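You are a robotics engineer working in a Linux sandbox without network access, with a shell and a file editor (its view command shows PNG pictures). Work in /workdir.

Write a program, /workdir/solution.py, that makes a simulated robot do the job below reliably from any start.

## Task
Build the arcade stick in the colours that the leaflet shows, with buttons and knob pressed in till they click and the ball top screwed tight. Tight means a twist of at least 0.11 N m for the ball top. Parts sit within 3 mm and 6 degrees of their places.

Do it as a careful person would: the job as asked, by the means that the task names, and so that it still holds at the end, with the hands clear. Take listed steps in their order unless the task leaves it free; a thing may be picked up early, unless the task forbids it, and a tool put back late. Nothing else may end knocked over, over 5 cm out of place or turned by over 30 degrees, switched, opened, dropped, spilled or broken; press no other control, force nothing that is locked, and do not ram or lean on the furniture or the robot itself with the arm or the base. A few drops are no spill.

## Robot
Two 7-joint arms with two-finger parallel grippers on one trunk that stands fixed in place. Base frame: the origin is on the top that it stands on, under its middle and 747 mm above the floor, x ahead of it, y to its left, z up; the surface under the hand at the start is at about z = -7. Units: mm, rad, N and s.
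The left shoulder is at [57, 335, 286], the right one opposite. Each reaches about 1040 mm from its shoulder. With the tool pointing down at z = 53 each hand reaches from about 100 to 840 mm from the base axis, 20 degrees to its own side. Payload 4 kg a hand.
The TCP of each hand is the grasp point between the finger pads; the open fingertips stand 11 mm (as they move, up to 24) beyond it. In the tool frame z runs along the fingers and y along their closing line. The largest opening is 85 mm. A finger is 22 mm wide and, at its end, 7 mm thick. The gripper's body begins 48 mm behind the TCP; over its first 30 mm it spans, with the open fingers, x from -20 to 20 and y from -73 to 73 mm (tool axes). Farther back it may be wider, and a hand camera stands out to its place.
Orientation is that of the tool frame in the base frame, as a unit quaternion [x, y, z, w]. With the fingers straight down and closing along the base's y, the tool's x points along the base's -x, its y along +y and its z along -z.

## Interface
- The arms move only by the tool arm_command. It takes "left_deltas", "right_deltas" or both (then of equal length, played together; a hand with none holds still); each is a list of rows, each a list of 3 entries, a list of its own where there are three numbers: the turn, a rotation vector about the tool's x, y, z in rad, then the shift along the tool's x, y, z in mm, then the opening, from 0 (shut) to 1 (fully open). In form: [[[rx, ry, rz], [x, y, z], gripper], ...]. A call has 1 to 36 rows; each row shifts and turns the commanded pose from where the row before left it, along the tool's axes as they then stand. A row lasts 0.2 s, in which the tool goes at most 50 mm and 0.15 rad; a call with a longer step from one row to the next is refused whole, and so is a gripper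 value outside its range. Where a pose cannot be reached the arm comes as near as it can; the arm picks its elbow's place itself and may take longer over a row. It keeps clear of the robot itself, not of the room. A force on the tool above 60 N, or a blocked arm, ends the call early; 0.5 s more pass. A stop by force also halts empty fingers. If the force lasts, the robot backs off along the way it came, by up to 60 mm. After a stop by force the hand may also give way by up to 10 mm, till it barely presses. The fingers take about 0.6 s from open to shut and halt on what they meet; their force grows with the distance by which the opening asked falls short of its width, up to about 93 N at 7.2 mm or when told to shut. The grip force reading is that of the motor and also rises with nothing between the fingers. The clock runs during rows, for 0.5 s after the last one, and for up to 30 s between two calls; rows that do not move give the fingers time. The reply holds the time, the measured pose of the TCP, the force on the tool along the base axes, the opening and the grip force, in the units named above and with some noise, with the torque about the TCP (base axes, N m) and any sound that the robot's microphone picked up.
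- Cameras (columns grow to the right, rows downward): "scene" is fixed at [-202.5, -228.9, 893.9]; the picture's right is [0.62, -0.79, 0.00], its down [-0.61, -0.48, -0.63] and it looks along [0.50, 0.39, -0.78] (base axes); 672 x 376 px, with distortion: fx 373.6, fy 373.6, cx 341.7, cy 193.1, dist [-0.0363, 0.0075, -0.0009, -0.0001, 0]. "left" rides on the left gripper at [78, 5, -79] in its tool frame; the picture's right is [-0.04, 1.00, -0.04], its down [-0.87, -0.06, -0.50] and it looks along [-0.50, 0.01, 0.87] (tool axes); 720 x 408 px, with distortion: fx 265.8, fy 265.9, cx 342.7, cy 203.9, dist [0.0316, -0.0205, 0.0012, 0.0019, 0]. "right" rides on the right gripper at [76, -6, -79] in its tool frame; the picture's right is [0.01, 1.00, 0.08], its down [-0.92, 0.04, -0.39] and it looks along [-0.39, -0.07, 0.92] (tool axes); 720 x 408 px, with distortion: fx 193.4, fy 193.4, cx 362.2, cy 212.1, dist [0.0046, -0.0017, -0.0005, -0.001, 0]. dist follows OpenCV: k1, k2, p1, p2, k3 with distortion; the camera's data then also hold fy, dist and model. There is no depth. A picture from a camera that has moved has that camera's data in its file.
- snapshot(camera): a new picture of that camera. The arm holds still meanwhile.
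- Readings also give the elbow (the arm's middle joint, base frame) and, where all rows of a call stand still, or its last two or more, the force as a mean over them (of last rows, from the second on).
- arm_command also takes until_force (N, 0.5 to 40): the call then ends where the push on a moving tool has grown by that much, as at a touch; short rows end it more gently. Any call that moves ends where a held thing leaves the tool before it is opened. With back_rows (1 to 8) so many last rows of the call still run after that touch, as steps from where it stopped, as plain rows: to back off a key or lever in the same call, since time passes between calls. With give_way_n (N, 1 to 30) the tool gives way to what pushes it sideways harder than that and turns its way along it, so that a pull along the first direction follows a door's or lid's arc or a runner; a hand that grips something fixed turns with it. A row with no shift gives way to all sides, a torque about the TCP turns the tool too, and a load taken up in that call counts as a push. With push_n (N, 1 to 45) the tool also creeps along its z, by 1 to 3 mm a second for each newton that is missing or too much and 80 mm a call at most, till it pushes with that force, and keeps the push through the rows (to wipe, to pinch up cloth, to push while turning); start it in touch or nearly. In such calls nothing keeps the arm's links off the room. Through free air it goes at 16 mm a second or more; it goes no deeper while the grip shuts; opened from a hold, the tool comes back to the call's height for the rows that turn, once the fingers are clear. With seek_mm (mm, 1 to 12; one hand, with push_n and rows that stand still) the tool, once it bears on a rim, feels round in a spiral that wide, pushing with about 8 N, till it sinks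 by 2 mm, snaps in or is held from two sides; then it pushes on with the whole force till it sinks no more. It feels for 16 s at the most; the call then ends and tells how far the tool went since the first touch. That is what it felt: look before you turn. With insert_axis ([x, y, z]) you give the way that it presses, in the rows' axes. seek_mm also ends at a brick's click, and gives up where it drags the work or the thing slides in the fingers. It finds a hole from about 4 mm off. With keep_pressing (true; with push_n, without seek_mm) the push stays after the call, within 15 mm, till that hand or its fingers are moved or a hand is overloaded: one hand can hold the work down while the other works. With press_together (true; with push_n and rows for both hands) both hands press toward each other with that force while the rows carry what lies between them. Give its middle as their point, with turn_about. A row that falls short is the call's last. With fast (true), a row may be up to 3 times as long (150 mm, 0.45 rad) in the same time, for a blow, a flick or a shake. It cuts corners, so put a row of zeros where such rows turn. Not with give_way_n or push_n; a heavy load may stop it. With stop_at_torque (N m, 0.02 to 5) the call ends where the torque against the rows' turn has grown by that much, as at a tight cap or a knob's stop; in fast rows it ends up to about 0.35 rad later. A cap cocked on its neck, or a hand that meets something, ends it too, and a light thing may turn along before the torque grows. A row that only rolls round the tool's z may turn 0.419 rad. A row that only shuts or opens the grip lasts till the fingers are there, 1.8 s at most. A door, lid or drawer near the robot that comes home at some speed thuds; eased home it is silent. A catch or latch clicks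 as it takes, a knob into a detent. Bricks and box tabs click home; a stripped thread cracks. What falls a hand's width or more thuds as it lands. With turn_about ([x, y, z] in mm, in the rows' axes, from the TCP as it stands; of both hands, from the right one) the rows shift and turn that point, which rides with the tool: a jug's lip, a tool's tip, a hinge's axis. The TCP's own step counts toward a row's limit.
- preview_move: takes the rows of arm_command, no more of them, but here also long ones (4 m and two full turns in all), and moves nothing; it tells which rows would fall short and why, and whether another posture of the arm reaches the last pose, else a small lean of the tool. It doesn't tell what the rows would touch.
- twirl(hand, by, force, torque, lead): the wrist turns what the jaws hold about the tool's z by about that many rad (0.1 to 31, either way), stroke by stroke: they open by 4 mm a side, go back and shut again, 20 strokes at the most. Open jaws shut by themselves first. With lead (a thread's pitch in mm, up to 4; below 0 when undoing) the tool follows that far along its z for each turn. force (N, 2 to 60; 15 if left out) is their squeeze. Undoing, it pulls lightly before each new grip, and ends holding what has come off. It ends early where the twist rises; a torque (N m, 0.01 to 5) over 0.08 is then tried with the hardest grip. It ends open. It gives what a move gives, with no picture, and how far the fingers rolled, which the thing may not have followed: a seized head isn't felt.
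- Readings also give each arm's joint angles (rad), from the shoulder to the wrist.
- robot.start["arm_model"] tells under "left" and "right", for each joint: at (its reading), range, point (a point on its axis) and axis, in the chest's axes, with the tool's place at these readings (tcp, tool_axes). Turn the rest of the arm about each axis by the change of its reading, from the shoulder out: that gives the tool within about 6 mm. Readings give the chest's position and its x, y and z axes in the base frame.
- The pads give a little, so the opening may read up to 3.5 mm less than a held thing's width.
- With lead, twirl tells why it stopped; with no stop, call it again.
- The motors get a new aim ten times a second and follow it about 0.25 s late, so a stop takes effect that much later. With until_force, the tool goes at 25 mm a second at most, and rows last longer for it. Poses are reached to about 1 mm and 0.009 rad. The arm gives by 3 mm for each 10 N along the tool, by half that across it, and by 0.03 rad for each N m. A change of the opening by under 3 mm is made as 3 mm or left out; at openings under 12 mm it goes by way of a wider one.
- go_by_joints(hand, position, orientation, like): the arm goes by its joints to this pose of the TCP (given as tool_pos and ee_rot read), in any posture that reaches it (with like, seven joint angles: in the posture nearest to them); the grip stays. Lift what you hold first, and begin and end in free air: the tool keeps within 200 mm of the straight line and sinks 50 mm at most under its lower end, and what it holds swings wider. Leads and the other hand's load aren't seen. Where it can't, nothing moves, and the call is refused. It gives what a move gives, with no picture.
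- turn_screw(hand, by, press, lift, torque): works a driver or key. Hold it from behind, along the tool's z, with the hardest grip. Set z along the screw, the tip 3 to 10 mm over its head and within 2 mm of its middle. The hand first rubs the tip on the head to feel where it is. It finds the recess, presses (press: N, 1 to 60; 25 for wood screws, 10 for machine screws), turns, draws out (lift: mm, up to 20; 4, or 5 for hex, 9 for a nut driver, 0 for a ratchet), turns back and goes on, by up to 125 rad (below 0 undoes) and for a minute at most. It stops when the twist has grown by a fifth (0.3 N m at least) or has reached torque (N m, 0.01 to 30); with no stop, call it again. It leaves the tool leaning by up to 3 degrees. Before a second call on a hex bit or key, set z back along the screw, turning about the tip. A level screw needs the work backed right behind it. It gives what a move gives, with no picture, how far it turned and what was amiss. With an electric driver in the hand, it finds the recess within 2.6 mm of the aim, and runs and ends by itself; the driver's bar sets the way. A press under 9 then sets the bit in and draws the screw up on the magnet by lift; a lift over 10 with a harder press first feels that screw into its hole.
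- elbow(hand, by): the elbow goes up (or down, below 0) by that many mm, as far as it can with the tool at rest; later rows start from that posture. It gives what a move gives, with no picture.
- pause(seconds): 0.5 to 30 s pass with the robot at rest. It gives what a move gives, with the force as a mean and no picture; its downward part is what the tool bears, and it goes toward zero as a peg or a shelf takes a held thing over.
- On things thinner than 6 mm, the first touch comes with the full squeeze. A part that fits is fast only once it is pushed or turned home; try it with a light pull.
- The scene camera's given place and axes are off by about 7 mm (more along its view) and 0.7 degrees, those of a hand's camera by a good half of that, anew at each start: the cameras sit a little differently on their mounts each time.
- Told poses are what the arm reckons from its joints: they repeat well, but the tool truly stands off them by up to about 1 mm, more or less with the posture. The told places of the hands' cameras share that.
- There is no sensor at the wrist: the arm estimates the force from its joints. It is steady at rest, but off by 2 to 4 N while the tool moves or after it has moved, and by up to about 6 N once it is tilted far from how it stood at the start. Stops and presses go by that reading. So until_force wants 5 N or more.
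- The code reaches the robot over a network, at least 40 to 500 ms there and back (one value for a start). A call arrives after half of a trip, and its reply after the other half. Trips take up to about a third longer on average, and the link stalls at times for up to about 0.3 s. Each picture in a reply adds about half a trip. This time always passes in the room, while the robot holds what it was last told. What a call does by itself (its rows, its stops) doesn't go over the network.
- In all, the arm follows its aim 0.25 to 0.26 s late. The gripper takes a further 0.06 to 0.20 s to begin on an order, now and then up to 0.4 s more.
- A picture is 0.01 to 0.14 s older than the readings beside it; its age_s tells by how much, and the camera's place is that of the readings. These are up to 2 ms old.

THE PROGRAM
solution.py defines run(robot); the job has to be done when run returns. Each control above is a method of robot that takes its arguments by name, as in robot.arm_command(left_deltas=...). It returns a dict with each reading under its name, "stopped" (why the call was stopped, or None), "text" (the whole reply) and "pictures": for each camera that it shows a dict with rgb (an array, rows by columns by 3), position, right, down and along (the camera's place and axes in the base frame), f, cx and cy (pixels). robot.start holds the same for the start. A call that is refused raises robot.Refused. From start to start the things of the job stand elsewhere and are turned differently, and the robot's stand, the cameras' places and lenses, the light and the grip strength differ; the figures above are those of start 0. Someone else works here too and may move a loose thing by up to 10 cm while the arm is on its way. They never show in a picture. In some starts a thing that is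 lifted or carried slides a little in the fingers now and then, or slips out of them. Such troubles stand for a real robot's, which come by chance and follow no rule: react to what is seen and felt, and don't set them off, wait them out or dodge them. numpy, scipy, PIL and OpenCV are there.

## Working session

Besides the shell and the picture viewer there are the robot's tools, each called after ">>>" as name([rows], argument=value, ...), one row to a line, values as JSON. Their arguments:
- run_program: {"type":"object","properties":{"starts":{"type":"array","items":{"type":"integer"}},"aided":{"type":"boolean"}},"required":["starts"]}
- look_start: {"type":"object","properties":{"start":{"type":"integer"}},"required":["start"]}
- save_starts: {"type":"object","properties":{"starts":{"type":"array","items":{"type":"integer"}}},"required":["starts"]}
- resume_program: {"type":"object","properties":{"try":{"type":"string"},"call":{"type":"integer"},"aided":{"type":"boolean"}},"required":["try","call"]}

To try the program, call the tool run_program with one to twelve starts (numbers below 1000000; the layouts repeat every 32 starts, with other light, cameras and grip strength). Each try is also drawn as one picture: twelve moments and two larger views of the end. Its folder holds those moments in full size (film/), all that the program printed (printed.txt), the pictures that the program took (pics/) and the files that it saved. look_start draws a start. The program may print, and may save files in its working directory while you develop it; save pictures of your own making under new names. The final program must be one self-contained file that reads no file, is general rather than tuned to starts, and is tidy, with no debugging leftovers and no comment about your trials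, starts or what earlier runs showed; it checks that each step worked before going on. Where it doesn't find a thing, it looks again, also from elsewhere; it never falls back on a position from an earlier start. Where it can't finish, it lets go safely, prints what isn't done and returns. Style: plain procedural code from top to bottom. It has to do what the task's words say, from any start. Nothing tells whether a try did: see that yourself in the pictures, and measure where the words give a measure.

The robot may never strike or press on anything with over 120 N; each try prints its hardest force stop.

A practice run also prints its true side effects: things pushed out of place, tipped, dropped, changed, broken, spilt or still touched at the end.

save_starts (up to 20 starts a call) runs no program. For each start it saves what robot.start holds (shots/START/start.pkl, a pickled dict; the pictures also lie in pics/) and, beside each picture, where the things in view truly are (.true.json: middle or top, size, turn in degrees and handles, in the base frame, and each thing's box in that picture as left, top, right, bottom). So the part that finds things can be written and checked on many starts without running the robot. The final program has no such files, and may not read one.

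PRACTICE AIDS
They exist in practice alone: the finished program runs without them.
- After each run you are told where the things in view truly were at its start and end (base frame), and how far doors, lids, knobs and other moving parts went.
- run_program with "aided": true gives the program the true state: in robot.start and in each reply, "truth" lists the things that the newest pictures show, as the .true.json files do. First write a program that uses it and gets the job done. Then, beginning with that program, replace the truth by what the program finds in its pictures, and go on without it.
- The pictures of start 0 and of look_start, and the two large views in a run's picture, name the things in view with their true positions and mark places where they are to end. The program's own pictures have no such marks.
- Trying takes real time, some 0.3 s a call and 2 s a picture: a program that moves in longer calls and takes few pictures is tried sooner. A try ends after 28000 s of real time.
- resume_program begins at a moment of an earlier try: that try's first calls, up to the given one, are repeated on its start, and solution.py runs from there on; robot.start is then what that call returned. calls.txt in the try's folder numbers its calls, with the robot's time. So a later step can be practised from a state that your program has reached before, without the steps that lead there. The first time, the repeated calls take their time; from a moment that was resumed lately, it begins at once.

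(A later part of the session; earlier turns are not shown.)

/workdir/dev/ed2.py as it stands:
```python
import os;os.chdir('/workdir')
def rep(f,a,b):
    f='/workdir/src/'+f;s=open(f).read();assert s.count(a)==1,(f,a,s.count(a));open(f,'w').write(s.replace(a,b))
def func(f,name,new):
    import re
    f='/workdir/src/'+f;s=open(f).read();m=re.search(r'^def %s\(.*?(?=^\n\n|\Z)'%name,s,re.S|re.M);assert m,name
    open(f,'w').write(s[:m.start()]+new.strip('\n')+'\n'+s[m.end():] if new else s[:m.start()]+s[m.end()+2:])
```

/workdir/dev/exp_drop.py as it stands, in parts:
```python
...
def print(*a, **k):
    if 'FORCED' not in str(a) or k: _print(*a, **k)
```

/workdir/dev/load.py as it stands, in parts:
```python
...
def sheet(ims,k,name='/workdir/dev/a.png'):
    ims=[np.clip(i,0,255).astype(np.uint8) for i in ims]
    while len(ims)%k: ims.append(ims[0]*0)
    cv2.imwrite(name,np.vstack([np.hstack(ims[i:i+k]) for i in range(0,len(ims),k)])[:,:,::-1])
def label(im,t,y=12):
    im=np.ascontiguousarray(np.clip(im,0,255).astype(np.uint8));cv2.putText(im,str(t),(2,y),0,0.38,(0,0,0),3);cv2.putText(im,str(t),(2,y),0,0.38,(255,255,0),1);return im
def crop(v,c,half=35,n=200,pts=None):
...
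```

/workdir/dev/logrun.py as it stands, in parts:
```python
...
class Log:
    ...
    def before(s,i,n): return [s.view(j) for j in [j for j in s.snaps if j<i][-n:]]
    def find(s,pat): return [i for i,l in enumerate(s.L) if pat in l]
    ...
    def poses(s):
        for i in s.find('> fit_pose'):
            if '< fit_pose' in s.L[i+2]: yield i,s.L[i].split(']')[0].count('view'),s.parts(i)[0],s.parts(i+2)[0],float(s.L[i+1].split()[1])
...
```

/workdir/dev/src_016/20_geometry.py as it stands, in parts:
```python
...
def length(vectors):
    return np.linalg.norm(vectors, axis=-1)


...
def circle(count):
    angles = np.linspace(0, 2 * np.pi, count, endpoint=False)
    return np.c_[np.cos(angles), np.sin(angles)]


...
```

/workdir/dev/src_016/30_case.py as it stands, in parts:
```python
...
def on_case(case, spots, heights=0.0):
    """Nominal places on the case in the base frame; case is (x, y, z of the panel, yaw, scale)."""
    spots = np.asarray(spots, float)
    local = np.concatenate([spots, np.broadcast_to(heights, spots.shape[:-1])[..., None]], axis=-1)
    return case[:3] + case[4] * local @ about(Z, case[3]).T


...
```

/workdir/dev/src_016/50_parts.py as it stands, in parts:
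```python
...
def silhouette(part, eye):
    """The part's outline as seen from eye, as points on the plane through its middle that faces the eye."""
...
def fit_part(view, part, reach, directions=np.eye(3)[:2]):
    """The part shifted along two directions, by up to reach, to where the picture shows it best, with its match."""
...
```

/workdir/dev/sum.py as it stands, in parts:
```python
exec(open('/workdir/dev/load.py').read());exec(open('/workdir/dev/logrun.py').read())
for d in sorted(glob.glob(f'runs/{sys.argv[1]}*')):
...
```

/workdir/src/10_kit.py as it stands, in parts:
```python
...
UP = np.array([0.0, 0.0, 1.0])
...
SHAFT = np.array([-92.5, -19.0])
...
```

>>> run_program(starts=[129,143,145,146,148,149,154,155,97,98,103,111])

```text
start 129: the program ran to its end; ended at 1425 s after 599 calls; force stops 0; side effects: none; picture: runs/017_start129/film.png
truly, at the start (base frame, mm): arcade stick case middle [332.0, -158.0, 44.0], turned 74.0 degrees; shaft sleeve middle [393.0, -453.0, 12.0], turned -115.0 degrees; dust washer middle [322.0, -429.0, 19.0], turned 90.0 degrees; large red button middle [385.0, 91.0, 12.0], turned -12.0 degrees; large yellow button middle [150.0, 185.0, 12.0], turned -144.0 degrees; large green button middle [532.0, 139.0, 12.0], turned -24.0 degrees; large blue button middle [447.0, 174.0, 12.0], turned 45.0 degrees; large blue button middle [35.0, -111.0, 12.0], turned 143.0 degrees; large green button middle [145.0, 110.0, 12.0], turned -174.0 degrees; large yellow button middle [160.0, -69.0, 12.0], turned 156.0 degrees; large red button middle [279.0, 52.0, 12.0], turned -59.0 degrees; small black button middle [104.0, -133.0, 10.0], turned 163.0 degrees; small black button middle [-44.0, -387.0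, 10.0], turned 9.0 degrees; small black button middle [8.0, -221.0, 10.0], turned 82.0 degrees; small black button middle [233.0, -460.0, 10.0], turned 79.0 degrees; small orange button middle [164.0, -167.0, 10.0], turned 47.0 degrees
truly, at the end (base frame, mm): arcade stick case middle [332.0, -158.0, 44.0], turned 74.0 degrees; dust washer middle [324.0, -255.0, 50.0], turned -165.0 degrees; large red button middle [329.0, -162.0, 43.0], turned 49.0 degrees; large yellow button middle [375.0, -95.0, 43.0], turned -166.0 degrees; large green button middle [336.0, -84.0, 43.0], turned 174.0 degrees; large blue button middle [353.0, -49.0, 43.0], turned -17.0 degrees; large blue button middle [368.0, -173.0, 43.0], turned 49.0 degrees; large green button middle [364.0, -132.0, 43.0], turned -176.0 degrees; large yellow button middle [325.0, -121.0, 43.0], turned 115.0 degrees; large red button middle [391.0, -60.0, 43.0], turned 1.0 degrees; small orange button middle [297.0, -27.0, 44.0], turned -72.0 degrees; small black button middle [257.0, -166.0, 44.0], turned -106.0 degrees; small black button middle [287.0, -61.0, 44.0], turned 168.0 degrees; small black button middle [277.0, -96.0, 44.0], turned -125.0 degrees; small black button middle [267.0, -131.0, 44.0], turned -146.0 degrees; small orange button middle [247.0, -201.0, 44.0], turned 127.0 degrees
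black small button for hole 5: the fingers did not close on the part
The stick is built.

start 143: the program ran to its end; ended at 1143 s after 465 calls; force stops 0; side effects: none; picture: runs/017_start143/film.png
truly, at the start (base frame, mm): arcade stick case middle [343.0, 366.0, 37.0], turned 87.0 degrees; shaft sleeve middle [163.0, 407.0, 6.0], turned 142.0 degrees; dust washer middle [286.0, 50.0, 13.0], turned 113.0 degrees; large red button middle [221.0, 753.0, 6.0], turned -8.0 degrees; large blue button middle [483.0, 657.0, 6.0], turned -114.0 degrees; large green button middle [338.0, 691.0, 6.0], turned -97.0 degrees; large yellow button middle [83.0, 648.0, 6.0], turned 35.0 degrees; large yellow button middle [143.0, 570.0, 6.0], turned 155.0 degrees; large green button middle [529.0, 530.0, 6.0], turned 95.0 degrees; large blue button middle [352.0, 9.0, 6.0], turned 36.0 degrees; large red button middle [206.0, 191.0, 6.0], turned 170.0 degrees; small orange button middle [416.0, 78.0, 4.0], turned -44.0 degrees; small black button middle [142.0, 22.0, 4.0], turned -74.0 degrees; small black button middle [507.0, 755.0, 4.0], turned 76.0 degrees; small black button middle [400.0, 600.0, 4.0], turned -145.0 degrees; small black button middle [110.0, 403.0, 4.0], turned -59.0 degrees
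truly, at the end (base frame, mm): arcade stick case middle [349.0, 369.0, 37.0], turned 86.0 degrees; shaft sleeve middle [360.0, 277.0, 56.0], turned 102.0 degrees; dust washer middle [360.0, 277.0, 43.0], turned 144.0 degrees; large red button middle [385.0, 474.0, 36.0], turned 175.0 degrees; large blue button middle [376.0, 437.0, 36.0], turned 81.0 degrees; large green button middle [338.0, 440.0, 36.0], turned 108.0 degrees; large yellow button middle [346.0, 476.0, 36.0], turned -161.0 degrees; large yellow button middle [385.0, 363.0, 36.0], turned 22.0 degrees; large green button middle [374.0, 401.0, 36.0], turned 10.0 degrees; large blue button middle [335.0, 403.0, 36.0], turned 79.0 degrees; large red button middle [347.0, 366.0, 36.0], turned -156.0 degrees; small orange button middle [277.0, 312.0, 37.0], turned -27.0 degrees; small black button middle [279.0, 347.0, 37.0], turned -16.0 degrees; small black button middle [284.0, 417.0, 37.0], turned -73.0 degrees; small black button middle [282.0, 382.0, 37.0], turned -114.0 degrees; small black button middle [286.0, 452.0, 37.0], turned -24.0 degrees
The stick is built.

start 145: the program ran to its end; ended at 1506 s after 708 calls; force stops 0; side effects: none; picture: runs/017_start145/film.png
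truly, at the start (base frame, mm): arcade stick case middle [280.0, 255.0, 37.0], turned -83.0 degrees; shaft sleeve middle [353.0, -110.0, 8.0], turned -113.0 degrees; dust washer middle [285.0, -11.0, 14.0], turned 95.0 degrees; large red button middle [407.0, 590.0, 8.0], turned 17.0 degrees; large yellow button middle [76.0, 36.0, 8.0], turned 105.0 degrees; large green button middle [510.0, -132.0, 8.0], turned 165.0 degrees; large blue button middle [96.0, 694.0, 8.0], turned -57.0 degrees; large blue button middle [353.0, 95.0, 8.0], turned -116.0 degrees; large green button middle [48.0, 489.0, 8.0], turned 66.0 degrees; large yellow button middle [380.0, 486.0, 8.0], turned -59.0 degrees; large red button middle [254.0, 511.0, 8.0], turned -97.0 degrees; small orange button middle [157.0, 115.0, 6.0], turned -29.0 degrees; small black button middle [211.0, 598.0, 6.0], turned -122.0 degrees; small black button middle [291.0, 430.0, 6.0], turned -7.0 degrees; small black button middle [250.0, 421.0, 6.0], turned -98.0 degrees; small black button middle [133.0, 219.0, 6.0], turned 22.0 degrees
truly, at the end (base frame, mm): arcade stick case middle [276.0, 252.0, 37.0], turned -85.0 degrees; shaft sleeve middle [253.0, 336.0, 54.0], turned -170.0 degrees; dust washer middle [253.0, 336.0, 42.0], turned -14.0 degrees; large red button middle [278.0, 256.0, 36.0], turned -79.0 degrees; large yellow button middle [260.0, 186.0, 36.0], turned 9.0 degrees; large green button middle [296.0, 189.0, 36.0], turned -168.0 degrees; large blue button middle [242.0, 253.0, 36.0], turned 177.0 degrees; large blue button middle [293.0, 154.0, 36.0], turned -104.0 degrees; large green button middle [257.0, 220.0, 36.0], turned -119.0 degrees; large yellow button middle [293.0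, 223.0, 36.0], turned 40.0 degrees; large red button middle [257.0, 151.0, 36.0], turned -136.0 degrees; small orange button middle [347.0, 153.0, 37.0], turned 21.0 degrees; small black button middle [337.0, 282.0, 37.0], turned 96.0 degrees; small black button middle [345.0, 185.0, 37.0], turned -15.0 degrees; small black button middle [342.0, 217.0, 37.0], turned -91.0 degrees; small black button middle [340.0, 250.0, 37.0], turned -19.0 degrees
orange small button for hole 1: the fingers did not close on the part
The stick is built.

start 146: the program ran to its end; ended at 3667 s after 1359 calls; force stops 0; side effects: none; picture: runs/017_start146/film.png
truly, at the start (base frame, mm): arcade stick case middle [339.0, -13.0, 41.0], turned 103.0 degrees; shaft sleeve middle [490.0, 31.0, 9.0], turned 133.0 degrees; dust washer middle [289.0, -299.0, 16.0], turned 82.0 degrees; large red button middle [425.0, 252.0, 9.0], turned 52.0 degrees; large blue button middle [485.0, 335.0, 9.0], turned -101.0 degrees; large green button middle [245.0, 393.0, 9.0], turned -94.0 degrees; large yellow button middle [92.0, 185.0, 9.0], turned 74.0 degrees; large yellow button middle [107.0, 42.0, 9.0], turned -21.0 degrees; large green button middle [86.0, -28.0, 9.0], turned -13.0 degrees; large blue button middle [286.0, 322.0, 9.0], turned 161.0 degrees; large red button middle [228.0, 238.0, 9.0], turned 99.0 degrees; small orange button middle [375.0, -248.0, 7.0], turned 137.0 degrees; small black button middle [174.0, 1.0, 7.0], turned 75.0 degrees; small black button middle [208.0, -287.0, 7.0], turned 83.0 degrees; small black button middle [400.0, -381.0, 7.0], turned -110.0 degrees; small black button middle [137.0, -93.0, 7.0], turned -31.0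 degrees
truly, at the end (base frame, mm): arcade stick case middle [339.0, -13.0, 41.0], turned 103.0 degrees; shaft sleeve middle [378.0, -101.0, 61.0], turned 76.0 degrees; dust washer middle [379.0, -103.0, 73.0], turned -116.0 degrees; large red button middle [344.0, 101.0, 40.0], turned -80.0 degrees; large blue button middle [346.0, 63.0, 40.0], turned -22.0 degrees; large green button middle [307.0, 54.0, 40.0], turned 74.0 degrees; large yellow button middle [305.0, 92.0, 40.0], turned 60.0 degrees; large yellow button middle [377.0, -8.0, 40.0], turned 131.0 degrees; large green button middle [355.0, 26.0, 40.0], turned -56.0 degrees; large blue button middle [315.0, 17.0, 40.0], turned -135.0 degrees; large red button middle [338.0, -17.0, 40.0], turned 148.0 degrees; small orange button middle [285.0, -90.0, 41.0], turned -163.0 degrees; small black button middle [269.0, -20.0, 41.0], turned -178.0 degrees; small black button middle [261.0, 15.0, 41.0], turned 24.0 degrees; small black button middle [253.0, 50.0, 41.0], turned -152.0 degrees; small black button middle [277.0, -55.0, 41.0], turned 102.0 degrees
green large button for hole 9: the fingers did not close on the part
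black washer: the part is not in its seat
black washer: the fingers did not close on the part
black washer: the fingers did not close on the part
black washer: the part did not come up
black washer: no arm can get there
black washer: the fingers did not close on the part
black washer: no arm can get there
CRASH n.from_matrix(axes).as_quat().tolist())
  File "solution.py", line 1700, in call
    if _time.time() - _T0 > globals().get('LIMIT', 3000): raise TimeoutError('dev time limit')
                                                          ^^^^^^^^^^^^^^^^^^^^^^^^^^^^^^^^^^^^
TimeoutError: dev time limit

start 148: the program ran to its end; ended at 1039 s after 434 calls; force stops 0; side effects: none; picture: runs/017_start148/film.png
truly, at the start (base frame, mm): arcade stick case middle [274.0, -92.0, 42.0], turned -90.0 degrees; shaft sleeve middle [413.0, -104.0, 13.0], turned 40.0 degrees; dust washer middle [288.0, -331.0, 19.0], turned 92.0 degrees; large red button middle [148.0, 120.0, 12.0], turned -2.0 degrees; large yellow button middle [507.0, 233.0, 12.0], turned 141.0 degrees; large green button middle [214.0, 252.0, 12.0], turned 80.0 degrees; large blue button middle [318.0, 107.0, 12.0], turned -149.0 degrees; large blue button middle [338.0, 201.0, 12.0], turned -132.0 degrees; large green button middle [452.0, -5.0, 12.0], turned 18.0 degrees; large yellow button middle [233.0, 160.0, 12.0], turned -148.0 degrees; large red button middle [267.0, 323.0, 12.0], turned -154.0 degrees; small orange button middle [431.0, -158.0, 11.0], turned 96.0 degrees; small black button middle [433.0, -235.0, 11.0], turned 147.0 degrees; small black button middle [396.0, -456.0, 11.0], turned 11.0 degrees; small black button middle [99.0, -408.0, 11.0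], turned 111.0 degrees; small black button middle [178.0, -481.0, 11.0], turned -33.0 degrees
truly, at the end (base frame, mm): arcade stick case middle [274.0, -92.0, 42.0], turned -90.0 degrees; shaft sleeve middle [257.0, -5.0, 60.0], turned -27.0 degrees; dust washer middle [257.0, -5.0, 47.0], turned 93.0 degrees; large red button middle [246.0, -193.0, 41.0], turned -46.0 degrees; large yellow button middle [252.0, -158.0, 41.0], turned 19.0 degrees; large green button middle [288.0, -158.0, 41.0], turned 123.0 degrees; large blue button middle [283.0, -193.0, 41.0], turned -136.0 degrees; large blue button middle [239.0, -88.0, 41.0], turned -132.0 degrees; large green button middle [252.0, -123.0, 41.0], turned 93.0 degrees; large yellow button middle [289.0, -124.0, 41.0], turned 123.0 degrees; large red button middle [276.0, -89.0, 41.0], turned 86.0 degrees; small orange button middle [338.0, -34.0, 42.0], turned 53.0 degrees; small black button middle [338.0, -67.0, 42.0], turned 119.0 degrees; small black button middle [338.0, -100.0, 42.0], turned -61.0 degrees; small black button middle [338.0, -166.0, 42.0], turned -144.0 degrees; small black button middle [338.0, -133.0, 42.0], turned 87.0 degrees
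The stick is built.

start 149: the program ran to its end; ended at 1065 s after 466 calls; force stops 0; side effects: none; picture: runs/017_start149/film.png
truly, at the start (base frame, mm): arcade stick case middle [341.0, 96.0, 46.0], turned -91.0 degrees; shaft sleeve middle [362.0, -318.0, 14.0], turned -32.0 degrees; dust washer middle [396.0, -159.0, 21.0], turned -111.0 degrees; large red button middle [406.0, 400.0, 13.0], turned -68.0 degrees; large yellow button middle [320.0, -196.0, 13.0], turned 147.0 degrees; large green button middle [167.0, 414.0, 13.0], turned -85.0 degrees; large blue button middle [263.0, -238.0, 13.0], turned -114.0 degrees; large blue button middle [274.0, 410.0, 13.0], turned 158.0 degrees; large green button middle [270.0, -164.0, 13.0], turned -169.0 degrees; large yellow button middle [204.0, 121.0, 13.0], turned -23.0 degrees; large red button middle [211.0, 441.0, 13.0], turned -58.0 degrees; small orange button middle [275.0, 343.0, 12.0], turned -170.0 degrees; small black button middle [475.0, -186.0, 12.0], turned -56.0 degrees; small black button middle [470.0, -254.0, 12.0], turned 170.0 degrees; small black button middle [437.0, 330.0, 12.0], turned 85.0 degrees; small orange button middle [348.0, 497.0, 12.0], turned -79.0 degrees
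truly, at the end (base frame, mm): arcade stick case middle [341.0, 96.0, 46.0], turned -91.0 degrees; shaft sleeve middle [324.0, 193.0, 66.0], turned -91.0 degrees; dust washer middle [324.0, 193.0, 52.0], turned 162.0 degrees; large red button middle [343.0, 100.0, 45.0], turned -172.0 degrees; large yellow button middle [357.0, 61.0, 45.0], turned 148.0 degrees; large green button middle [316.0, 62.0, 45.0], turned 140.0 degrees; large blue button middle [349.0, -15.0, 45.0], turned 8.0 degrees; large blue button middle [303.0, 101.0, 45.0], turned 130.0 degrees; large green button middle [356.0, 23.0, 45.0], turned -32.0 degrees; large yellow button middle [316.0, 24.0, 45.0], turned -37.0 degrees; large red button middle [309.0, -15.0, 45.0], turned -147.0 degrees; small orange button middle [409.0, -23.0, 46.0], turned -153.0 degrees; small black button middle [410.0, 14.0, 46.0], turned -174.0 degrees; small black button middle [411.0, 50.0, 46.0], turned 176.0 degrees; small black button middle [412.0, 123.0, 46.0], turned 165.0 degrees; small black button middle [412.0, 86.0, 46.0], turned 41.0 degrees
black small button for hole 2: the fingers did not close on the part
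The stick is built.

start 154: the program ran to its end; ended at 1053 s after 420 calls; force stops 0; side effects: none; picture: runs/017_start154/film.png
truly, at the start (base frame, mm): arcade stick case middle [309.0, 157.0, 41.0], turned -83.0 degrees; shaft sleeve middle [400.0, -40.0, 12.0], turned 137.0 degrees; dust washer middle [471.0, -28.0, 18.0], turned 101.0 degrees; large red button middle [152.0, 293.0, 12.0], turned 7.0 degrees; large yellow button middle [450.0, 207.0, 12.0], turned -83.0 degrees; large green button middle [202.0, 449.0, 12.0], turned 112.0 degrees; large blue button middle [109.0, 230.0, 12.0], turned -45.0 degrees; large blue button middle [252.0, 577.0, 12.0], turned 157.0 degrees; large green button middle [166.0, 64.0, 12.0], turned 65.0 degrees; large yellow button middle [425.0, 393.0, 12.0], turned -150.0 degrees; large red button middle [33.0, 486.0, 12.0], turned 57.0 degrees; small orange button middle [135.0, -212.0, 10.0], turned -87.0 degrees; small black button middle [286.0, -106.0, 10.0], turned -94.0 degrees; small black button middle [167.0, -150.0, 10.0], turned -165.0 degrees; small black button middle [495.0, -190.0, 10.0], turned -67.0 degrees; small black button middle [471.0, 146.0, 10.0], turned -24.0 degrees
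truly, at the end (base frame, mm): arcade stick case middle [309.0, 157.0, 41.0], turned -83.0 degrees; shaft sleeve middle [281.0, 241.0, 59.0], turned 70.0 degrees; dust washer middle [280.0, 241.0, 47.0], turned -26.0 degrees; large red button middle [294.0, 53.0, 40.0], turned 51.0 degrees; large yellow button middle [328.0, 128.0, 40.0], turned 13.0 degrees; large green button middle [291.0, 124.0, 40.0], turned 60.0 degrees; large blue button middle [274.0, 157.0, 40.0], turned -6.0 degrees; large blue button middle [331.0, 58.0, 40.0], turned -180.0 degrees; large green button middle [332.0, 93.0, 40.0], turned -137.0 degrees; large yellow button middle [295.0, 89.0, 40.0], turned -142.0 degrees; large red button middle [310.0, 161.0, 40.0], turned 65.0 degrees; small orange button middle [386.0, 59.0, 42.0], turned -34.0 degrees; small black button middle [370.0, 191.0, 42.0], turned -86.0 degrees; small black button middle [374.0, 158.0, 42.0], turned -171.0 degrees; small black button middle [378.0, 125.0, 42.0], turned -102.0 degrees; small black button middle [382.0, 92.0, 42.0], turned -136.0 degrees
The stick is built.

start 155: the program ran to its end; ended at 1420 s after 655 calls; force stops 0; side effects: none; picture: runs/017_start155/film.png
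truly, at the start (base frame, mm): arcade stick case middle [265.0, -146.0, 40.0], turned -89.0 degrees; shaft sleeve middle [405.0, -240.0, 10.0], turned -95.0 degrees; dust washer middle [353.0, -409.0, 16.0], turned 83.0 degrees; large red button middle [142.0, 90.0, 9.0], turned -36.0 degrees; large blue button middle [94.0, 229.0, 9.0], turned -112.0 degrees; large green button middle [317.0, 36.0, 9.0], turned 40.0 degrees; large yellow button middle [226.0, 212.0, 9.0], turned -78.0 degrees; large yellow button middle [120.0, 0.0, 9.0], turned 98.0 degrees; large green button middle [403.0, -144.0, 9.0], turned 158.0 degrees; large blue button middle [393.0, 39.0, 9.0], turned 168.0 degrees; large red button middle [259.0, 51.0, 9.0], turned 90.0 degrees; small orange button middle [408.0, -288.0, 8.0], turned -174.0 degrees; small black button middle [21.0, -254.0, 8.0], turned 132.0 degrees; small black button middle [64.0, -91.0, 8.0], turned -56.0 degrees; small black button middle [527.0, -423.0, 8.0], turned -37.0 degrees; small orange button middle [271.0, -351.0, 8.0], turned -90.0 degrees
truly, at the end (base frame, mm): arcade stick case middle [266.0, -146.0, 40.0], turned -89.0 degrees; shaft sleeve middle [248.0, -58.0, 58.0], turned -125.0 degrees; dust washer middle [247.0, -58.0, 45.0], turned 85.0 degrees; large red button middle [240.0, -248.0, 38.0], turned -85.0 degrees; large blue button middle [245.0, -213.0, 38.0], turned 65.0 degrees; large green button middle [245.0, -178.0, 38.0], turned -9.0 degrees; large yellow button middle [231.0, -142.0, 38.0], turned 161.0 degrees; large yellow button middle [277.0, -248.0, 38.0], turned 174.0 degrees; large green button middle [282.0, -212.0, 38.0], turned -84.0 degrees; large blue button middle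 [282.0, -177.0, 38.0], turned 151.0 degrees; large red button middle [268.0, -142.0, 38.0], turned 121.0 degrees; small orange button middle [333.0, -253.0, 40.0], turned -26.0 degrees; small black button middle [331.0, -153.0, 40.0], turned -100.0 degrees; small black button middle [332.0, -186.0, 40.0], turned -175.0 degrees; small black button middle [331.0, -119.0, 40.0], turned -73.0 degrees; small black button middle [332.0, -220.0, 40.0], turned 157.0 degrees
black small button for hole 3: the fingers did not close on the part
The stick is built.

start 97: the program ran to its end; ended at 1134 s after 471 calls; force stops 0; side effects: none; picture: runs/017_start97/film.png
truly, at the start (base frame, mm): arcade stick case middle [332.0, -158.0, 44.0], turned 74.0 degrees; shaft sleeve middle [393.0, -453.0, 12.0], turned -115.0 degrees; dust washer middle [322.0, -429.0, 19.0], turned 90.0 degrees; large red button middle [385.0, 91.0, 12.0], turned -12.0 degrees; large yellow button middle [150.0, 185.0, 12.0], turned -144.0 degrees; large green button middle [532.0, 139.0, 12.0], turned -24.0 degrees; large blue button middle [447.0, 174.0, 12.0], turned 45.0 degrees; large blue button middle [35.0, -111.0, 12.0], turned 143.0 degrees; large green button middle [145.0, 110.0, 12.0], turned -174.0 degrees; large yellow button middle [160.0, -69.0, 12.0], turned 156.0 degrees; large red button middle [279.0, 52.0, 12.0], turned -59.0 degrees; small black button middle [104.0, -133.0, 10.0], turned 163.0 degrees; small black button middle [-44.0, -387.0, 10.0], turned 9.0 degrees; small black button middle [8.0, -221.0, 10.0], turned 82.0 degrees; small black button middle [233.0, -460.0, 10.0], turned 79.0 degrees; small orange button middle [164.0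, -167.0, 10.0], turned 47.0 degrees
truly, at the end (base frame, mm): arcade stick case middle [332.0, -159.0, 44.0], turned 70.0 degrees; dust washer middle [315.0, -256.0, 50.0], turned -168.0 degrees; large red button middle [328.0, -163.0, 43.0], turned 77.0 degrees; large yellow button middle [379.0, -100.0, 43.0], turned -175.0 degrees; large green button middle [341.0, -86.0, 43.0], turned 148.0 degrees; large blue button middle [361.0, -52.0, 43.0], turned -16.0 degrees; large blue button middle [366.0, -177.0, 43.0], turned 34.0 degrees; large green button middle [366.0, -136.0, 43.0], turned -175.0 degrees; large yellow button middle [328.0, -122.0, 43.0], turned 111.0 degrees; large red button middle [398.0, -66.0, 43.0], turned 12.0 degrees; small orange button middle [306.0, -25.0, 44.0], turned 61.0 degrees; small black button middle [256.0, -161.0, 44.0], turned -111.0 degrees; small black button middle [294.0, -59.0, 44.0], turned -80.0 degrees; small black button middle [281.0, -93.0, 44.0], turned -130.0 degrees; small black button middle [269.0, -127.0, 44.0], turned -151.0 degrees; small orange button middle [244.0, -195.0, 44.0], turned 131.0 degrees
orange small button for hole 1: the fingers did not close on the part
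The stick is built.

start 98: the program ran to its end; ended at 1072 s after 480 calls; force stops 0; side effects: none; picture: runs/017_start98/film.png
truly, at the start (base frame, mm): arcade stick case middle [218.0, -21.0, 44.0], turned -175.0 degrees; shaft sleeve middle [201.0, -237.0, 14.0], turned -64.0 degrees; dust washer middle [357.0, -349.0, 20.0], turned 101.0 degrees; large red button middle [201.0, -325.0, 13.0], turned 37.0 degrees; large yellow button middle [432.0, 265.0, 13.0], turned -93.0 degrees; large green button middle [430.0, 59.0, 13.0], turned -6.0 degrees; large blue button middle [420.0, -23.0, 13.0], turned -30.0 degrees; large blue button middle [362.0, -184.0, 13.0], turned -44.0 degrees; large green button middle [447.0, -130.0, 13.0], turned -11.0 degrees; large yellow button middle [228.0, 286.0, 13.0], turned 36.0 degrees; large red button middle [194.0, 127.0, 13.0], turned -63.0 degrees; small orange button middle [202.0, -377.0, 12.0], turned 146.0 degrees; small black button middle [283.0, -368.0, 12.0], turned 1.0 degrees; small black button middle [340.0, 150.0, 12.0], turned -30.0 degrees; small black button middle [534.0, 200.0, 12.0], turned -77.0 degrees; small black button middle [316.0, 307.0, 12.0], turned -85.0 degrees
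truly, at the end (base frame, mm): arcade stick case middle [213.0, -17.0, 44.0], turned -176.0 degrees; shaft sleeve middle [301.0, 7.0, 62.0], turned 158.0 degrees; dust washer middle [301.0, 7.0, 49.0], turned 15.0 degrees; large red button middle [218.0, -19.0, 42.0], turned -87.0 degrees; large yellow button middle [182.0, -35.0, 42.0], turned 130.0 degrees; large green button middle [146.0, -38.0, 42.0], turned 79.0 degrees; large blue button middle [110.0, -35.0, 42.0], turned -4.0 degrees; large blue button middle [215.0, 19.0, 42.0], turned -107.0 degrees; large green button middle [180.0, 3.0, 42.0], turned 45.0 degrees; large yellow button middle [143.0, 0.0, 42.0], turned 2.0 degrees; large red button middle [107.0, 3.0, 42.0], turned -76.0 degrees; small orange button middle [108.0, -92.0, 44.0], turned 112.0 degrees; small black button middle [211.0, -84.0, 44.0], turned -107.0 degrees; small black button middle [245.0, -82.0, 44.0], turned -140.0 degrees; small black button middle [143.0, -90.0, 44.0], turned 116.0 degrees; small black button middle [177.0, -87.0, 44.0], turned -69.0 degrees
The stick is built.

start 103: the program ran to its end; ended at 1001 s after 427 calls; force stops 0; side effects: none; picture: runs/017_start103/film.png
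truly, at the start (base frame, mm): arcade stick case middle [377.0, -153.0, 38.0], turned -91.0 degrees; shaft sleeve middle [484.0, -335.0, 9.0], turned -87.0 degrees; dust washer middle [394.0, -417.0, 15.0], turned 115.0 degrees; large yellow button middle [107.0, 182.0, 9.0], turned 133.0 degrees; large blue button middle [218.0, 108.0, 9.0], turned -73.0 degrees; large green button middle [347.0, 128.0, 9.0], turned -173.0 degrees; large red button middle [284.0, 21.0, 9.0], turned -130.0 degrees; large red button middle [428.0, 112.0, 9.0], turned 36.0 degrees; large green button middle [215.0, -54.0, 9.0], turned -178.0 degrees; large blue button middle [154.0, 101.0, 9.0], turned -84.0 degrees; large yellow button middle [275.0, 163.0, 9.0], turned 124.0 degrees; small orange button middle [539.0, -297.0, 7.0], turned -155.0 degrees; small black button middle [519.0, -408.0, 7.0], turned -54.0 degrees; small black button middle [574.0, -543.0, 7.0], turned 121.0 degrees; small black button middle [238.0, -228.0, 7.0], turned -41.0 degrees; small black button middle [255.0, -590.0, 7.0], turned 154.0 degrees
truly, at the end (base frame, mm): arcade stick case middle [372.0, -154.0, 38.0], turned -95.0 degrees; shaft sleeve middle [362.0, -66.0, 56.0], turned -109.0 degrees; dust washer middle [361.0, -66.0, 44.0], turned 69.0 degrees; large yellow button middle [336.0, -251.0, 37.0], turned -109.0 degrees; large blue button middle [384.0, -186.0, 37.0], turned 177.0 degrees; large green button middle [381.0, -220.0, 37.0], turned -161.0 degrees; large red button middle [373.0, -254.0, 37.0], turned -120.0 degrees; large red button middle [337.0, -147.0, 37.0], turned -43.0 degrees; large green button middle [348.0, -183.0, 37.0], turned 45.0 degrees; large blue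 button middle [345.0, -217.0, 37.0], turned -27.0 degrees; large yellow button middle [374.0, -150.0, 37.0], turned 45.0 degrees; small orange button middle [426.0, -265.0, 38.0], turned 52.0 degrees; small black button middle [432.0, -199.0, 38.0], turned 75.0 degrees; small black button middle [429.0, -232.0, 38.0], turned -2.0 degrees; small black button middle [437.0, -134.0, 38.0], turned -119.0 degrees; small black button middle [435.0, -166.0, 38.0], turned 120.0 degrees
The stick is built.

start 111: the program ran to its end; ended at 1309 s after 497 calls; force stops 0; side effects: none; picture: runs/017_start111/film.png
truly, at the start (base frame, mm): arcade stick case middle [343.0, 366.0, 37.0], turned 87.0 degrees; shaft sleeve middle [163.0, 407.0, 6.0], turned 142.0 degrees; dust washer middle [286.0, 50.0, 13.0], turned 113.0 degrees; large red button middle [221.0, 753.0, 6.0], turned -8.0 degrees; large blue button middle [483.0, 657.0, 6.0], turned -114.0 degrees; large green button middle [338.0, 691.0, 6.0], turned -97.0 degrees; large yellow button middle [83.0, 648.0, 6.0], turned 35.0 degrees; large yellow button middle [143.0, 570.0, 6.0], turned 155.0 degrees; large green button middle [529.0, 530.0, 6.0], turned 95.0 degrees; large blue button middle [352.0, 9.0, 6.0], turned 36.0 degrees; large red button middle [206.0, 191.0, 6.0], turned 170.0 degrees; small orange button middle [416.0, 78.0, 4.0], turned -44.0 degrees; small black button middle [142.0, 22.0, 4.0], turned -74.0 degrees; small black button middle [507.0, 755.0, 4.0], turned 76.0 degrees; small black button middle [400.0, 600.0, 4.0], turned -145.0 degrees; small black button middle [110.0, 403.0, 4.0], turned -59.0 degrees
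truly, at the end (base frame, mm): arcade stick case middle [344.0, 368.0, 37.0], turned 87.0 degrees; shaft sleeve middle [357.0, 275.0, 56.0], turned 107.0 degrees; dust washer middle [356.0, 275.0, 43.0], turned 125.0 degrees; large red button middle [379.0, 473.0, 36.0], turned 176.0 degrees; large blue button middle [371.0, 436.0, 36.0], turned 80.0 degrees; large green button middle [332.0, 439.0, 36.0], turned 102.0 degrees; large yellow button middle [340.0, 475.0, 36.0], turned -158.0 degrees; large yellow button middle [381.0, 362.0, 36.0], turned 21.0 degrees; large green button middle [369.0, 400.0, 36.0], turned 35.0 degrees; large blue button middle [330.0, 402.0, 36.0], turned 81.0 degrees; large red button middle [342.0, 364.0, 36.0], turned -155.0 degrees; small orange button middle [273.0, 310.0, 37.0], turned -14.0 degrees; small black button middle [275.0, 345.0, 37.0], turned -30.0 degrees; small black button middle [277.0, 380.0, 37.0], turned 108.0 degrees; small black button middle [279.0, 414.0, 37.0], turned 64.0 degrees; small black button middle [280.0, 449.0, 37.0], turned -24.0 degrees
black small button for hole 3: the fingers did not close on the part
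The stick is built.
```

```bash
cd /workdir && python3 dev/sum.py 017; for s in 129 145 146 149 155 97 111; do grep -m1 -B6 '!! pick' runs/017_start$s/log.txt | grep -v 'snap\|go_by\|!!' | cut -c1-170; done
```

```text
== start103 cal [0.15, 0.18, 0.17, 0.18] real 983 cpu 43 MB 500 tight ['T']
== start111 cal [0.26, 0.33, 0.22, 0.22] real 1186 cpu 44 MB 394 tight ['T']
   2 black small [fingers not close on part] 213:S(0.86 t0 z0) 
== start129 cal [0.17, 0.18, 0.21, 0.22] real 1417 cpu 54 MB 472 tight ['T']
   4 black small [fingers not close on part] 315:S(0.94 t0 z0) 
== start143 cal [0.36, 0.41, 0.28, 0.43] real 1077 cpu 33 MB 412 tight ['T']
== start145 cal [0.19, 0.37, 0.11, 0.17] real 1472 cpu 90 MB 376 tight ['T']
   0 orange small [fingers not close on part] 144:S(0.75 t0 z0) 
   knob grey knob 460:S(0.60 t0 z0) 
== start146 cal [0.29, 0.29, 0.21, 0.23] real 3010 cpu 544 MB 489 tight []
   8 green large [fingers not close on part] 436:S(0.83 t0 z0) 
   washer black washer [is not in its seat] 947:S(0.31 t29 z42) [fingers not close on part] 1206:S(0.32 t29 z34) [fingers not close on part] 1466:S(0.31 t29 z34) [not come up] 1728:S(0.34 t50 z31) [no arm can get there] 1984:S(0.32 t29 z34) [fingers not close on part] 2246:S(0.35 t50 z28) [no arm can get there] [dev time limit] 
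== start148 cal [0.16, 0.17, 0.18, 0.18] real 1018 cpu 43 MB 491 tight ['T']
== start149 cal [0.2, 0.2, 0.18, 0.19] real 1056 cpu 53 MB 412 tight ['T']
   1 black small [fingers not close on part] 173:S(0.90 t0 z0) 
== start154 cal [0.13, 0.14, 0.17, 0.2] real 1050 cpu 43 MB 448 tight ['T']
== start155 cal [0.25, 0.24, 0.23, 0.26] real 1439 cpu 56 MB 487 tight ['T']
   2 black small [fingers not close on part] 228:S(0.94 t0 z0) 
== start97 cal [0.26, 0.3, 0.18, 0.19] real 1139 cpu 52 MB 480 tight ['T']
   0 orange small [fingers not close on part] 137:S(0.66 t0 z0) 
== start98 cal [0.18, 0.19, 0.16, 0.24] real 1101 cpu 40 MB 498 tight ['T']
    > pick {hand=right cost=4.72 pitch=0.70 heading=6.79 part=<black small [ -43.86 -386.62  -3.16] 0.84> width=27.95 shallow=0.00 sighted=True}
      #188 arm_c r  [-51.5, -391.3, 64.2] F [0.0, 0.5, 1.7] w 39.5 T -0.07 t 434.6  
      #189 arm_c r {until_force=8} [-51.9, -391.4, 33.2] F [-0.5, 0.7, 1.4] w 39.5 T -0.19 t 436.8  
      #190 arm_c r  [-51.9, -391.5, 33.4] F [-0.5, 0.7, 1.4] w 20.8 T -0.17 t 438.2  
    > pick {hand=left cost=1.44 pitch=0.00 heading=3.52 part=<orange small [420.12 237.24 -5.36] 0.78> width=24.94 shallow=0.00 sighted=True}
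      #72 arm_c l  [421.9, 237.8, 60.6] F [-1.6, -0.5, 2.2] w 37.2 T 0.05 t 194.0  
      #73 arm_c l {until_force=8} [422.0, 237.0, 30.5] F [-0.3, 0.0, 1.4] w 37.2 T 0.21 t 195.9  
      #74 arm_c l  [422.0, 237.0, 30.7] F [-0.3, 0.0, 1.5] w 18.1 T 0.21 t 197.1  
    > pick {hand=right cost=0.76 pitch=0.14 heading=7.55 part=<green large [244.34 392.92 -6.09] 0.87> width=33.91 shallow=0.00 sighted=True}
      #256 arm_c r  [244.1, 391.9, 63.8] F [0.3, 0.0, -0.5] w 46.5 T -0.07 t 508.8  
      #257 arm_c r {until_force=8} [244.1, 392.0, 34.1] F [0.8, 0.4, -0.8] w 46.5 T -0.07 t 510.6  
      #258 arm_c r  [244.1, 392.1, 34.3] F [0.9, 0.3, -0.7] w 27.2 T -0.07 t 511.8  
    > pick {hand=left cost=0.16 pitch=0.00 heading=-1.07 part=<black small [ 148.56 -172.51  -1.13] 0.92> width=28.15 shallow=0.00 sighted=True}
      #89 arm_c l  [149.0, -172.8, 66.8] F [1.3, 1.1, 0.7] w 40.9 T -0.06 t 198.6  
      #90 arm_c l {until_force=8} [148.5, -174.4, 38.1] F [-1.0, -1.0, 0.6] w 40.9 T -0.15 t 200.3  
      #91 arm_c l  [148.5, -174.5, 38.0] F [-1.0, -0.9, 0.6] w 20.7 T -0.13 t 201.4  
    > pick {hand=left cost=1.70 pitch=-0.42 heading=1.85 part=<black small [ 20.64 -254.31  -3.98] 0.83> width=25.75 shallow=0.00 sighted=True}
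      #132 arm_c l  [20.4, -249.9, 62.4] F [-2.5, -0.4, -0.2] w 37.6 T -0.09 t 295.0  
      #133 arm_c l {until_force=8} [20.9, -249.6, 31.8] F [-1.3, -1.6, 2.8] w 37.6 T -0.2 t 297.1  
      #134 arm_c l  [20.1, -250.3, 32.7] F [-1.4, -0.9, 2.1] w 18.8 T -0.16 t 298.6  
    > pick {hand=left cost=0.19 pitch=0.00 heading=5.74 part=<orange small [ 164.8 -167.23  -3.15] 0.78> width=27.94 shallow=0.00 sighted=True}
      #67 arm_c l  [163.7, -166.9, 65.0] F [-2.6, -0.8, -1.4] w 39.6 T 0.07 t 162.0  
      #68 arm_c l {until_force=8} [163.5, -166.5, 34.8] F [-2.3, 1.7, -0.5] w 39.6 T 0.11 t 163.8  
      #69 arm_c l  [163.5, -166.7, 35.0] F [-2.0, 2.2, -0.4] w 20.8 T 0.1 t 164.8  
    > pick {hand=left cost=3.20 pitch=0.28 heading=7.02 part=<black small [508.28 755.16 -7.69] 0.88> width=26.99 shallow=0.00 sighted=True}
      #117 arm_c l  [505.7, 752.5, 59.7] F [-0.9, -0.3, -0.2] w 38.6 T 0.0 t 301.7  
      #118 arm_c l {until_force=8} [506.3, 753.1, 30.0] F [-0.5, 1.3, 1.5] w 38.6 T -0.09 t 303.7  
      #119 arm_c l  [505.8, 753.8, 30.1] F [0.1, 0.5, 0.6] w 19.5 T -0.05 t 305.1  
```

```bash
cd /workdir && for s in 146 129 143 145 148 149 154 155 97 98 103 111; do echo "-- $s $(grep '< calibrate ' runs/017_start$s/log.txt | tail -1 | cut -c15-50) $(grep -m1 'put_in.*washer' runs/017_start$s/log.txt | awk '{print $NF}')"; grep -m1 -A5 '> insert.*washer' runs/017_start$s/log.txt | awk '/< insert/{exit} /#/' | cut -c9-190 | sed 's/insert_axis[^}]*//'; done
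```

```text
-- 146 [[338.85 -11.93 45.29  1.79  1.03],  0.00
#431 arm_c l {until_force=8} [379.6, -100.2, 112.3] F [0.3, -1.1, -1.2] w 38.5 T 0.23 t 889.1  
#432 arm_c l {until_force=9} [379.9, -100.9, 94.0] F [0.7, -0.7, -1.2] w 38.5 T 0.05 t 892.3  stopped in row 13 (left hand): TOUCH
#433 arm_c l {push_n=8 seek_mm=3 } [380.6, -100.2, 85.1] F [-1.2, -1.5, -1.7] w 37.5 T 0.0 t 894.8  stopped in row 1 (left hand): the held thing left 
-- 129 [[ 330.74 -157.75  48.6   1.29  1.04 0.00
#541 arm_c r {until_force=8} [325.6, -253.6, 116.5] F [0.3, -0.3, -1.1] w 38.0 T -0.03 t 1187.1  
#542 arm_c r {until_force=9} [325.2, -253.6, 74.1] F [0.8, 1.3, -0.7] w 38.0 T -0.08 t 1192.4  
-- 143 [[342.41 366.73 41.81  1.52  1. ], [ 0.00
#412 arm_c r {until_force=8} [359.9, 276.3, 108.8] F [-0.4, -0.3, -1.4] w 37.2 T 0.02 t 935.6  
#413 arm_c r {until_force=9} [359.6, 276.1, 65.4] F [-0.4, -0.3, -1.0] w 37.2 T 0.2 t 940.4  
-- 145 [[281.09 254.29 40.82 -1.45  0.92],  0.00
#656 arm_c r {until_force=8} [253.4, 334.1, 104.2] F [1.5, -0.5, 0.8] w 34.0 T -0.14 t 1307.4  
#657 arm_c r {until_force=9} [252.9, 333.8, 66.0] F [0.8, -2.5, 0.6] w 34.0 T -0.13 t 1312.1  
-- 148 [[274.5 -92.71 46.1  -1.58  0.94], [ 0.00
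#385 arm_c l {until_force=8} [256.7, -5.7, 109.9] F [-0.4, 0.3, -0.4] w 34.8 T 0.06 t 844.1  
#386 arm_c l {until_force=9} [257.2, -5.9, 72.1] F [-1.5, 0.1, 1.2] w 34.8 T 0.02 t 848.9  
-- 149 [[342.92 95.11 50.99 -1.59  1.04], [ 0.00
#413 arm_c r {until_force=8} [324.5, 192.6, 120.2] F [-0.2, -1.9, 0.4] w 38.8 T 0.09 t 833.0  
#414 arm_c r {until_force=9} [324.5, 192.3, 77.9] F [0.1, 1.6, 0.4] w 38.8 T 0.16 t 838.0  
-- 154 [[310.29 156.26 45.51 -1.45  0.95],  0.00
#372 arm_c r {until_force=8} [279.9, 242.5, 109.9] F [-1.7, -0.4, 0.1] w 35.6 T 0.02 t 849.8  
#373 arm_c r {until_force=9} [280.1, 241.7, 69.1] F [-1.0, -1.5, 0.0] w 35.6 T 0.06 t 854.5  
-- 155 [[ 266.59 -146.48  43.71  -1.55  0.9 0.28
#608 arm_c l {until_force=8} [245.7, -56.1, 107.7] F [-0.5, 1.7, 0.5] w 36.0 T -0.12 t 1196.4  
#609 arm_c l {until_force=9} [245.3, -55.2, 88.3] F [-1.1, 0.5, -0.6] w 36.0 T -0.04 t 1199.9  stopped in row 13 (left hand): TOUCH
#610 arm_c l {push_n=8 seek_mm=3 } [245.2, -56.5, 69.0] F [0.1, 0.8, 0.9] w 35.5 T -0.22 t 1204.1  stopped in row 1 (left hand): it sank and bears aga
-- 97 [[ 331.37 -157.55  48.6   1.29  1.03 0.00
#425 arm_c r {until_force=8} [320.1, -254.1, 118.3] F [0.1, 1.7, 2.7] w 38.4 T -0.11 t 918.6  
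#426 arm_c r {until_force=9} [320.1, -254.2, 73.8] F [1.7, 1.6, 2.4] w 38.4 T 0.02 t 923.6  
-- 98 [[217.51 -21.51 48.11 -3.06  0.98],  0.14
#431 arm_c l {until_force=8} [306.1, 5.1, 113.9] F [0.2, 2.0, 0.6] w 36.0 T 0.24 t 843.5  
#432 arm_c l {until_force=9} [304.5, 4.5, 73.4] F [-1.6, -1.0, 0.7] w 36.0 T 0.07 t 848.4  
-- 103 [[ 378.04 -153.36  42.51  -1.58  0.9 0.00
#380 arm_c r {until_force=8} [360.3, -66.7, 107.0] F [3.8, 1.6, 0.8] w 34.7 T 0.12 t 815.9  
#381 arm_c r {until_force=9} [360.6, -66.1, 68.8] F [1.8, 0.1, 3.8] w 34.7 T 0.19 t 820.5  
-- 111 [[343.26 367.  42.3  1.52  1. ], [-3 0.00
#448 arm_c r {until_force=8} [357.0, 275.9, 108.7] F [-0.5, 0.7, 1.6] w 37.1 T -0.11 t 1095.8  
#449 arm_c r {until_force=9} [357.4, 275.4, 69.1] F [0.8, -0.5, 1.8] w 37.1 T -0.04 t 1100.8  
```

```bash
cd /workdir && cat > /tmp/a.py <<'E'
exec(open('/workdir/dev/load.py').read());exec(open('/workdir/dev/logrun.py').read())
g=Log('017_start146');ims=[]
i=[k for k in g.find('> insert') if 'washer' in g.L[k]][0];job=g.job(i);case=job['case']
top=on_case(case,SHAFT,27)
for i2,n,sus,fit,j in list(p for p in g.poses() if p[3]['shape']=='washer' and length((p[3]['foot']-top)[:2])<25)[:1]:
    ims+=[crop(v,top,32,260) for v in g.before(i2,n)]
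for s in (146,155,129,143,145,148,149,154):
    g=Log(f'017_start{s}');i=[k for k in g.find('> insert') if 'washer' in g.L[k]][0];v=g.before(i,1)[0]
    job=g.job([k for k in g.find('< insert') if k>i][0]);h=job['held'][v['hand']] or g.job(i)['held'][v['hand']];t,R=v['tool'];p=dict(h,foot=t+R@h['foot'],axis=R@h['axis'])
    print(s,g.job(i)['held'][v['hand']]['foot'],h['foot'],round(fit_part(v,p,4)['match'],2),(fit_part(v,p,4)['foot']-t)@R)
    ims.append(label(crop(v,p['foot']-UP*10,40,260,np.vstack([silhouette(p,v['eye']),on_case(job['case'],SHAFT+6.7*circle(20),29),p['foot']+UP*2+np.c_[7.5*circle(20),np.zeros(20)]])),s))
sheet(ims,4)
E
python3 /tmp/a.py
```

```text
146 [ 0.45 -0.   19.94] [-0.43 -0.01 19.94] 0.79 [-0.77 -0.12 19.94]
155 [-2.39  0.   19.92] [-2.59 -0.14 19.86] 0.73 [-1.95 -0.43 20.05]
129 [-0.22  0.   19.96] [-0.3   0.08 19.96] 0.77 [-0.75  0.19 19.96]
143 [ 0.59  0.   20.61] [ 0.71  0.2  20.61] 0.82 [-0.05  0.35 20.61]
145 [-0.67 -0.   20.18] [-0.37 -0.2  20.18] 0.75 [-1.41 -0.01 20.18]
148 [-0.3   0.   20.86] [-0.17  0.45 20.86] 0.72 [ 0.14  0.18 20.86]
149 [-0.41  0.   21.18] [-0.37 -0.07 21.18] 0.87 [-0.45 -0.38 21.18]
154 [ 0.32 -0.   20.32] [ 0.61 -0.02 20.32] 0.85 [ 0.75  0.19 20.32]
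```

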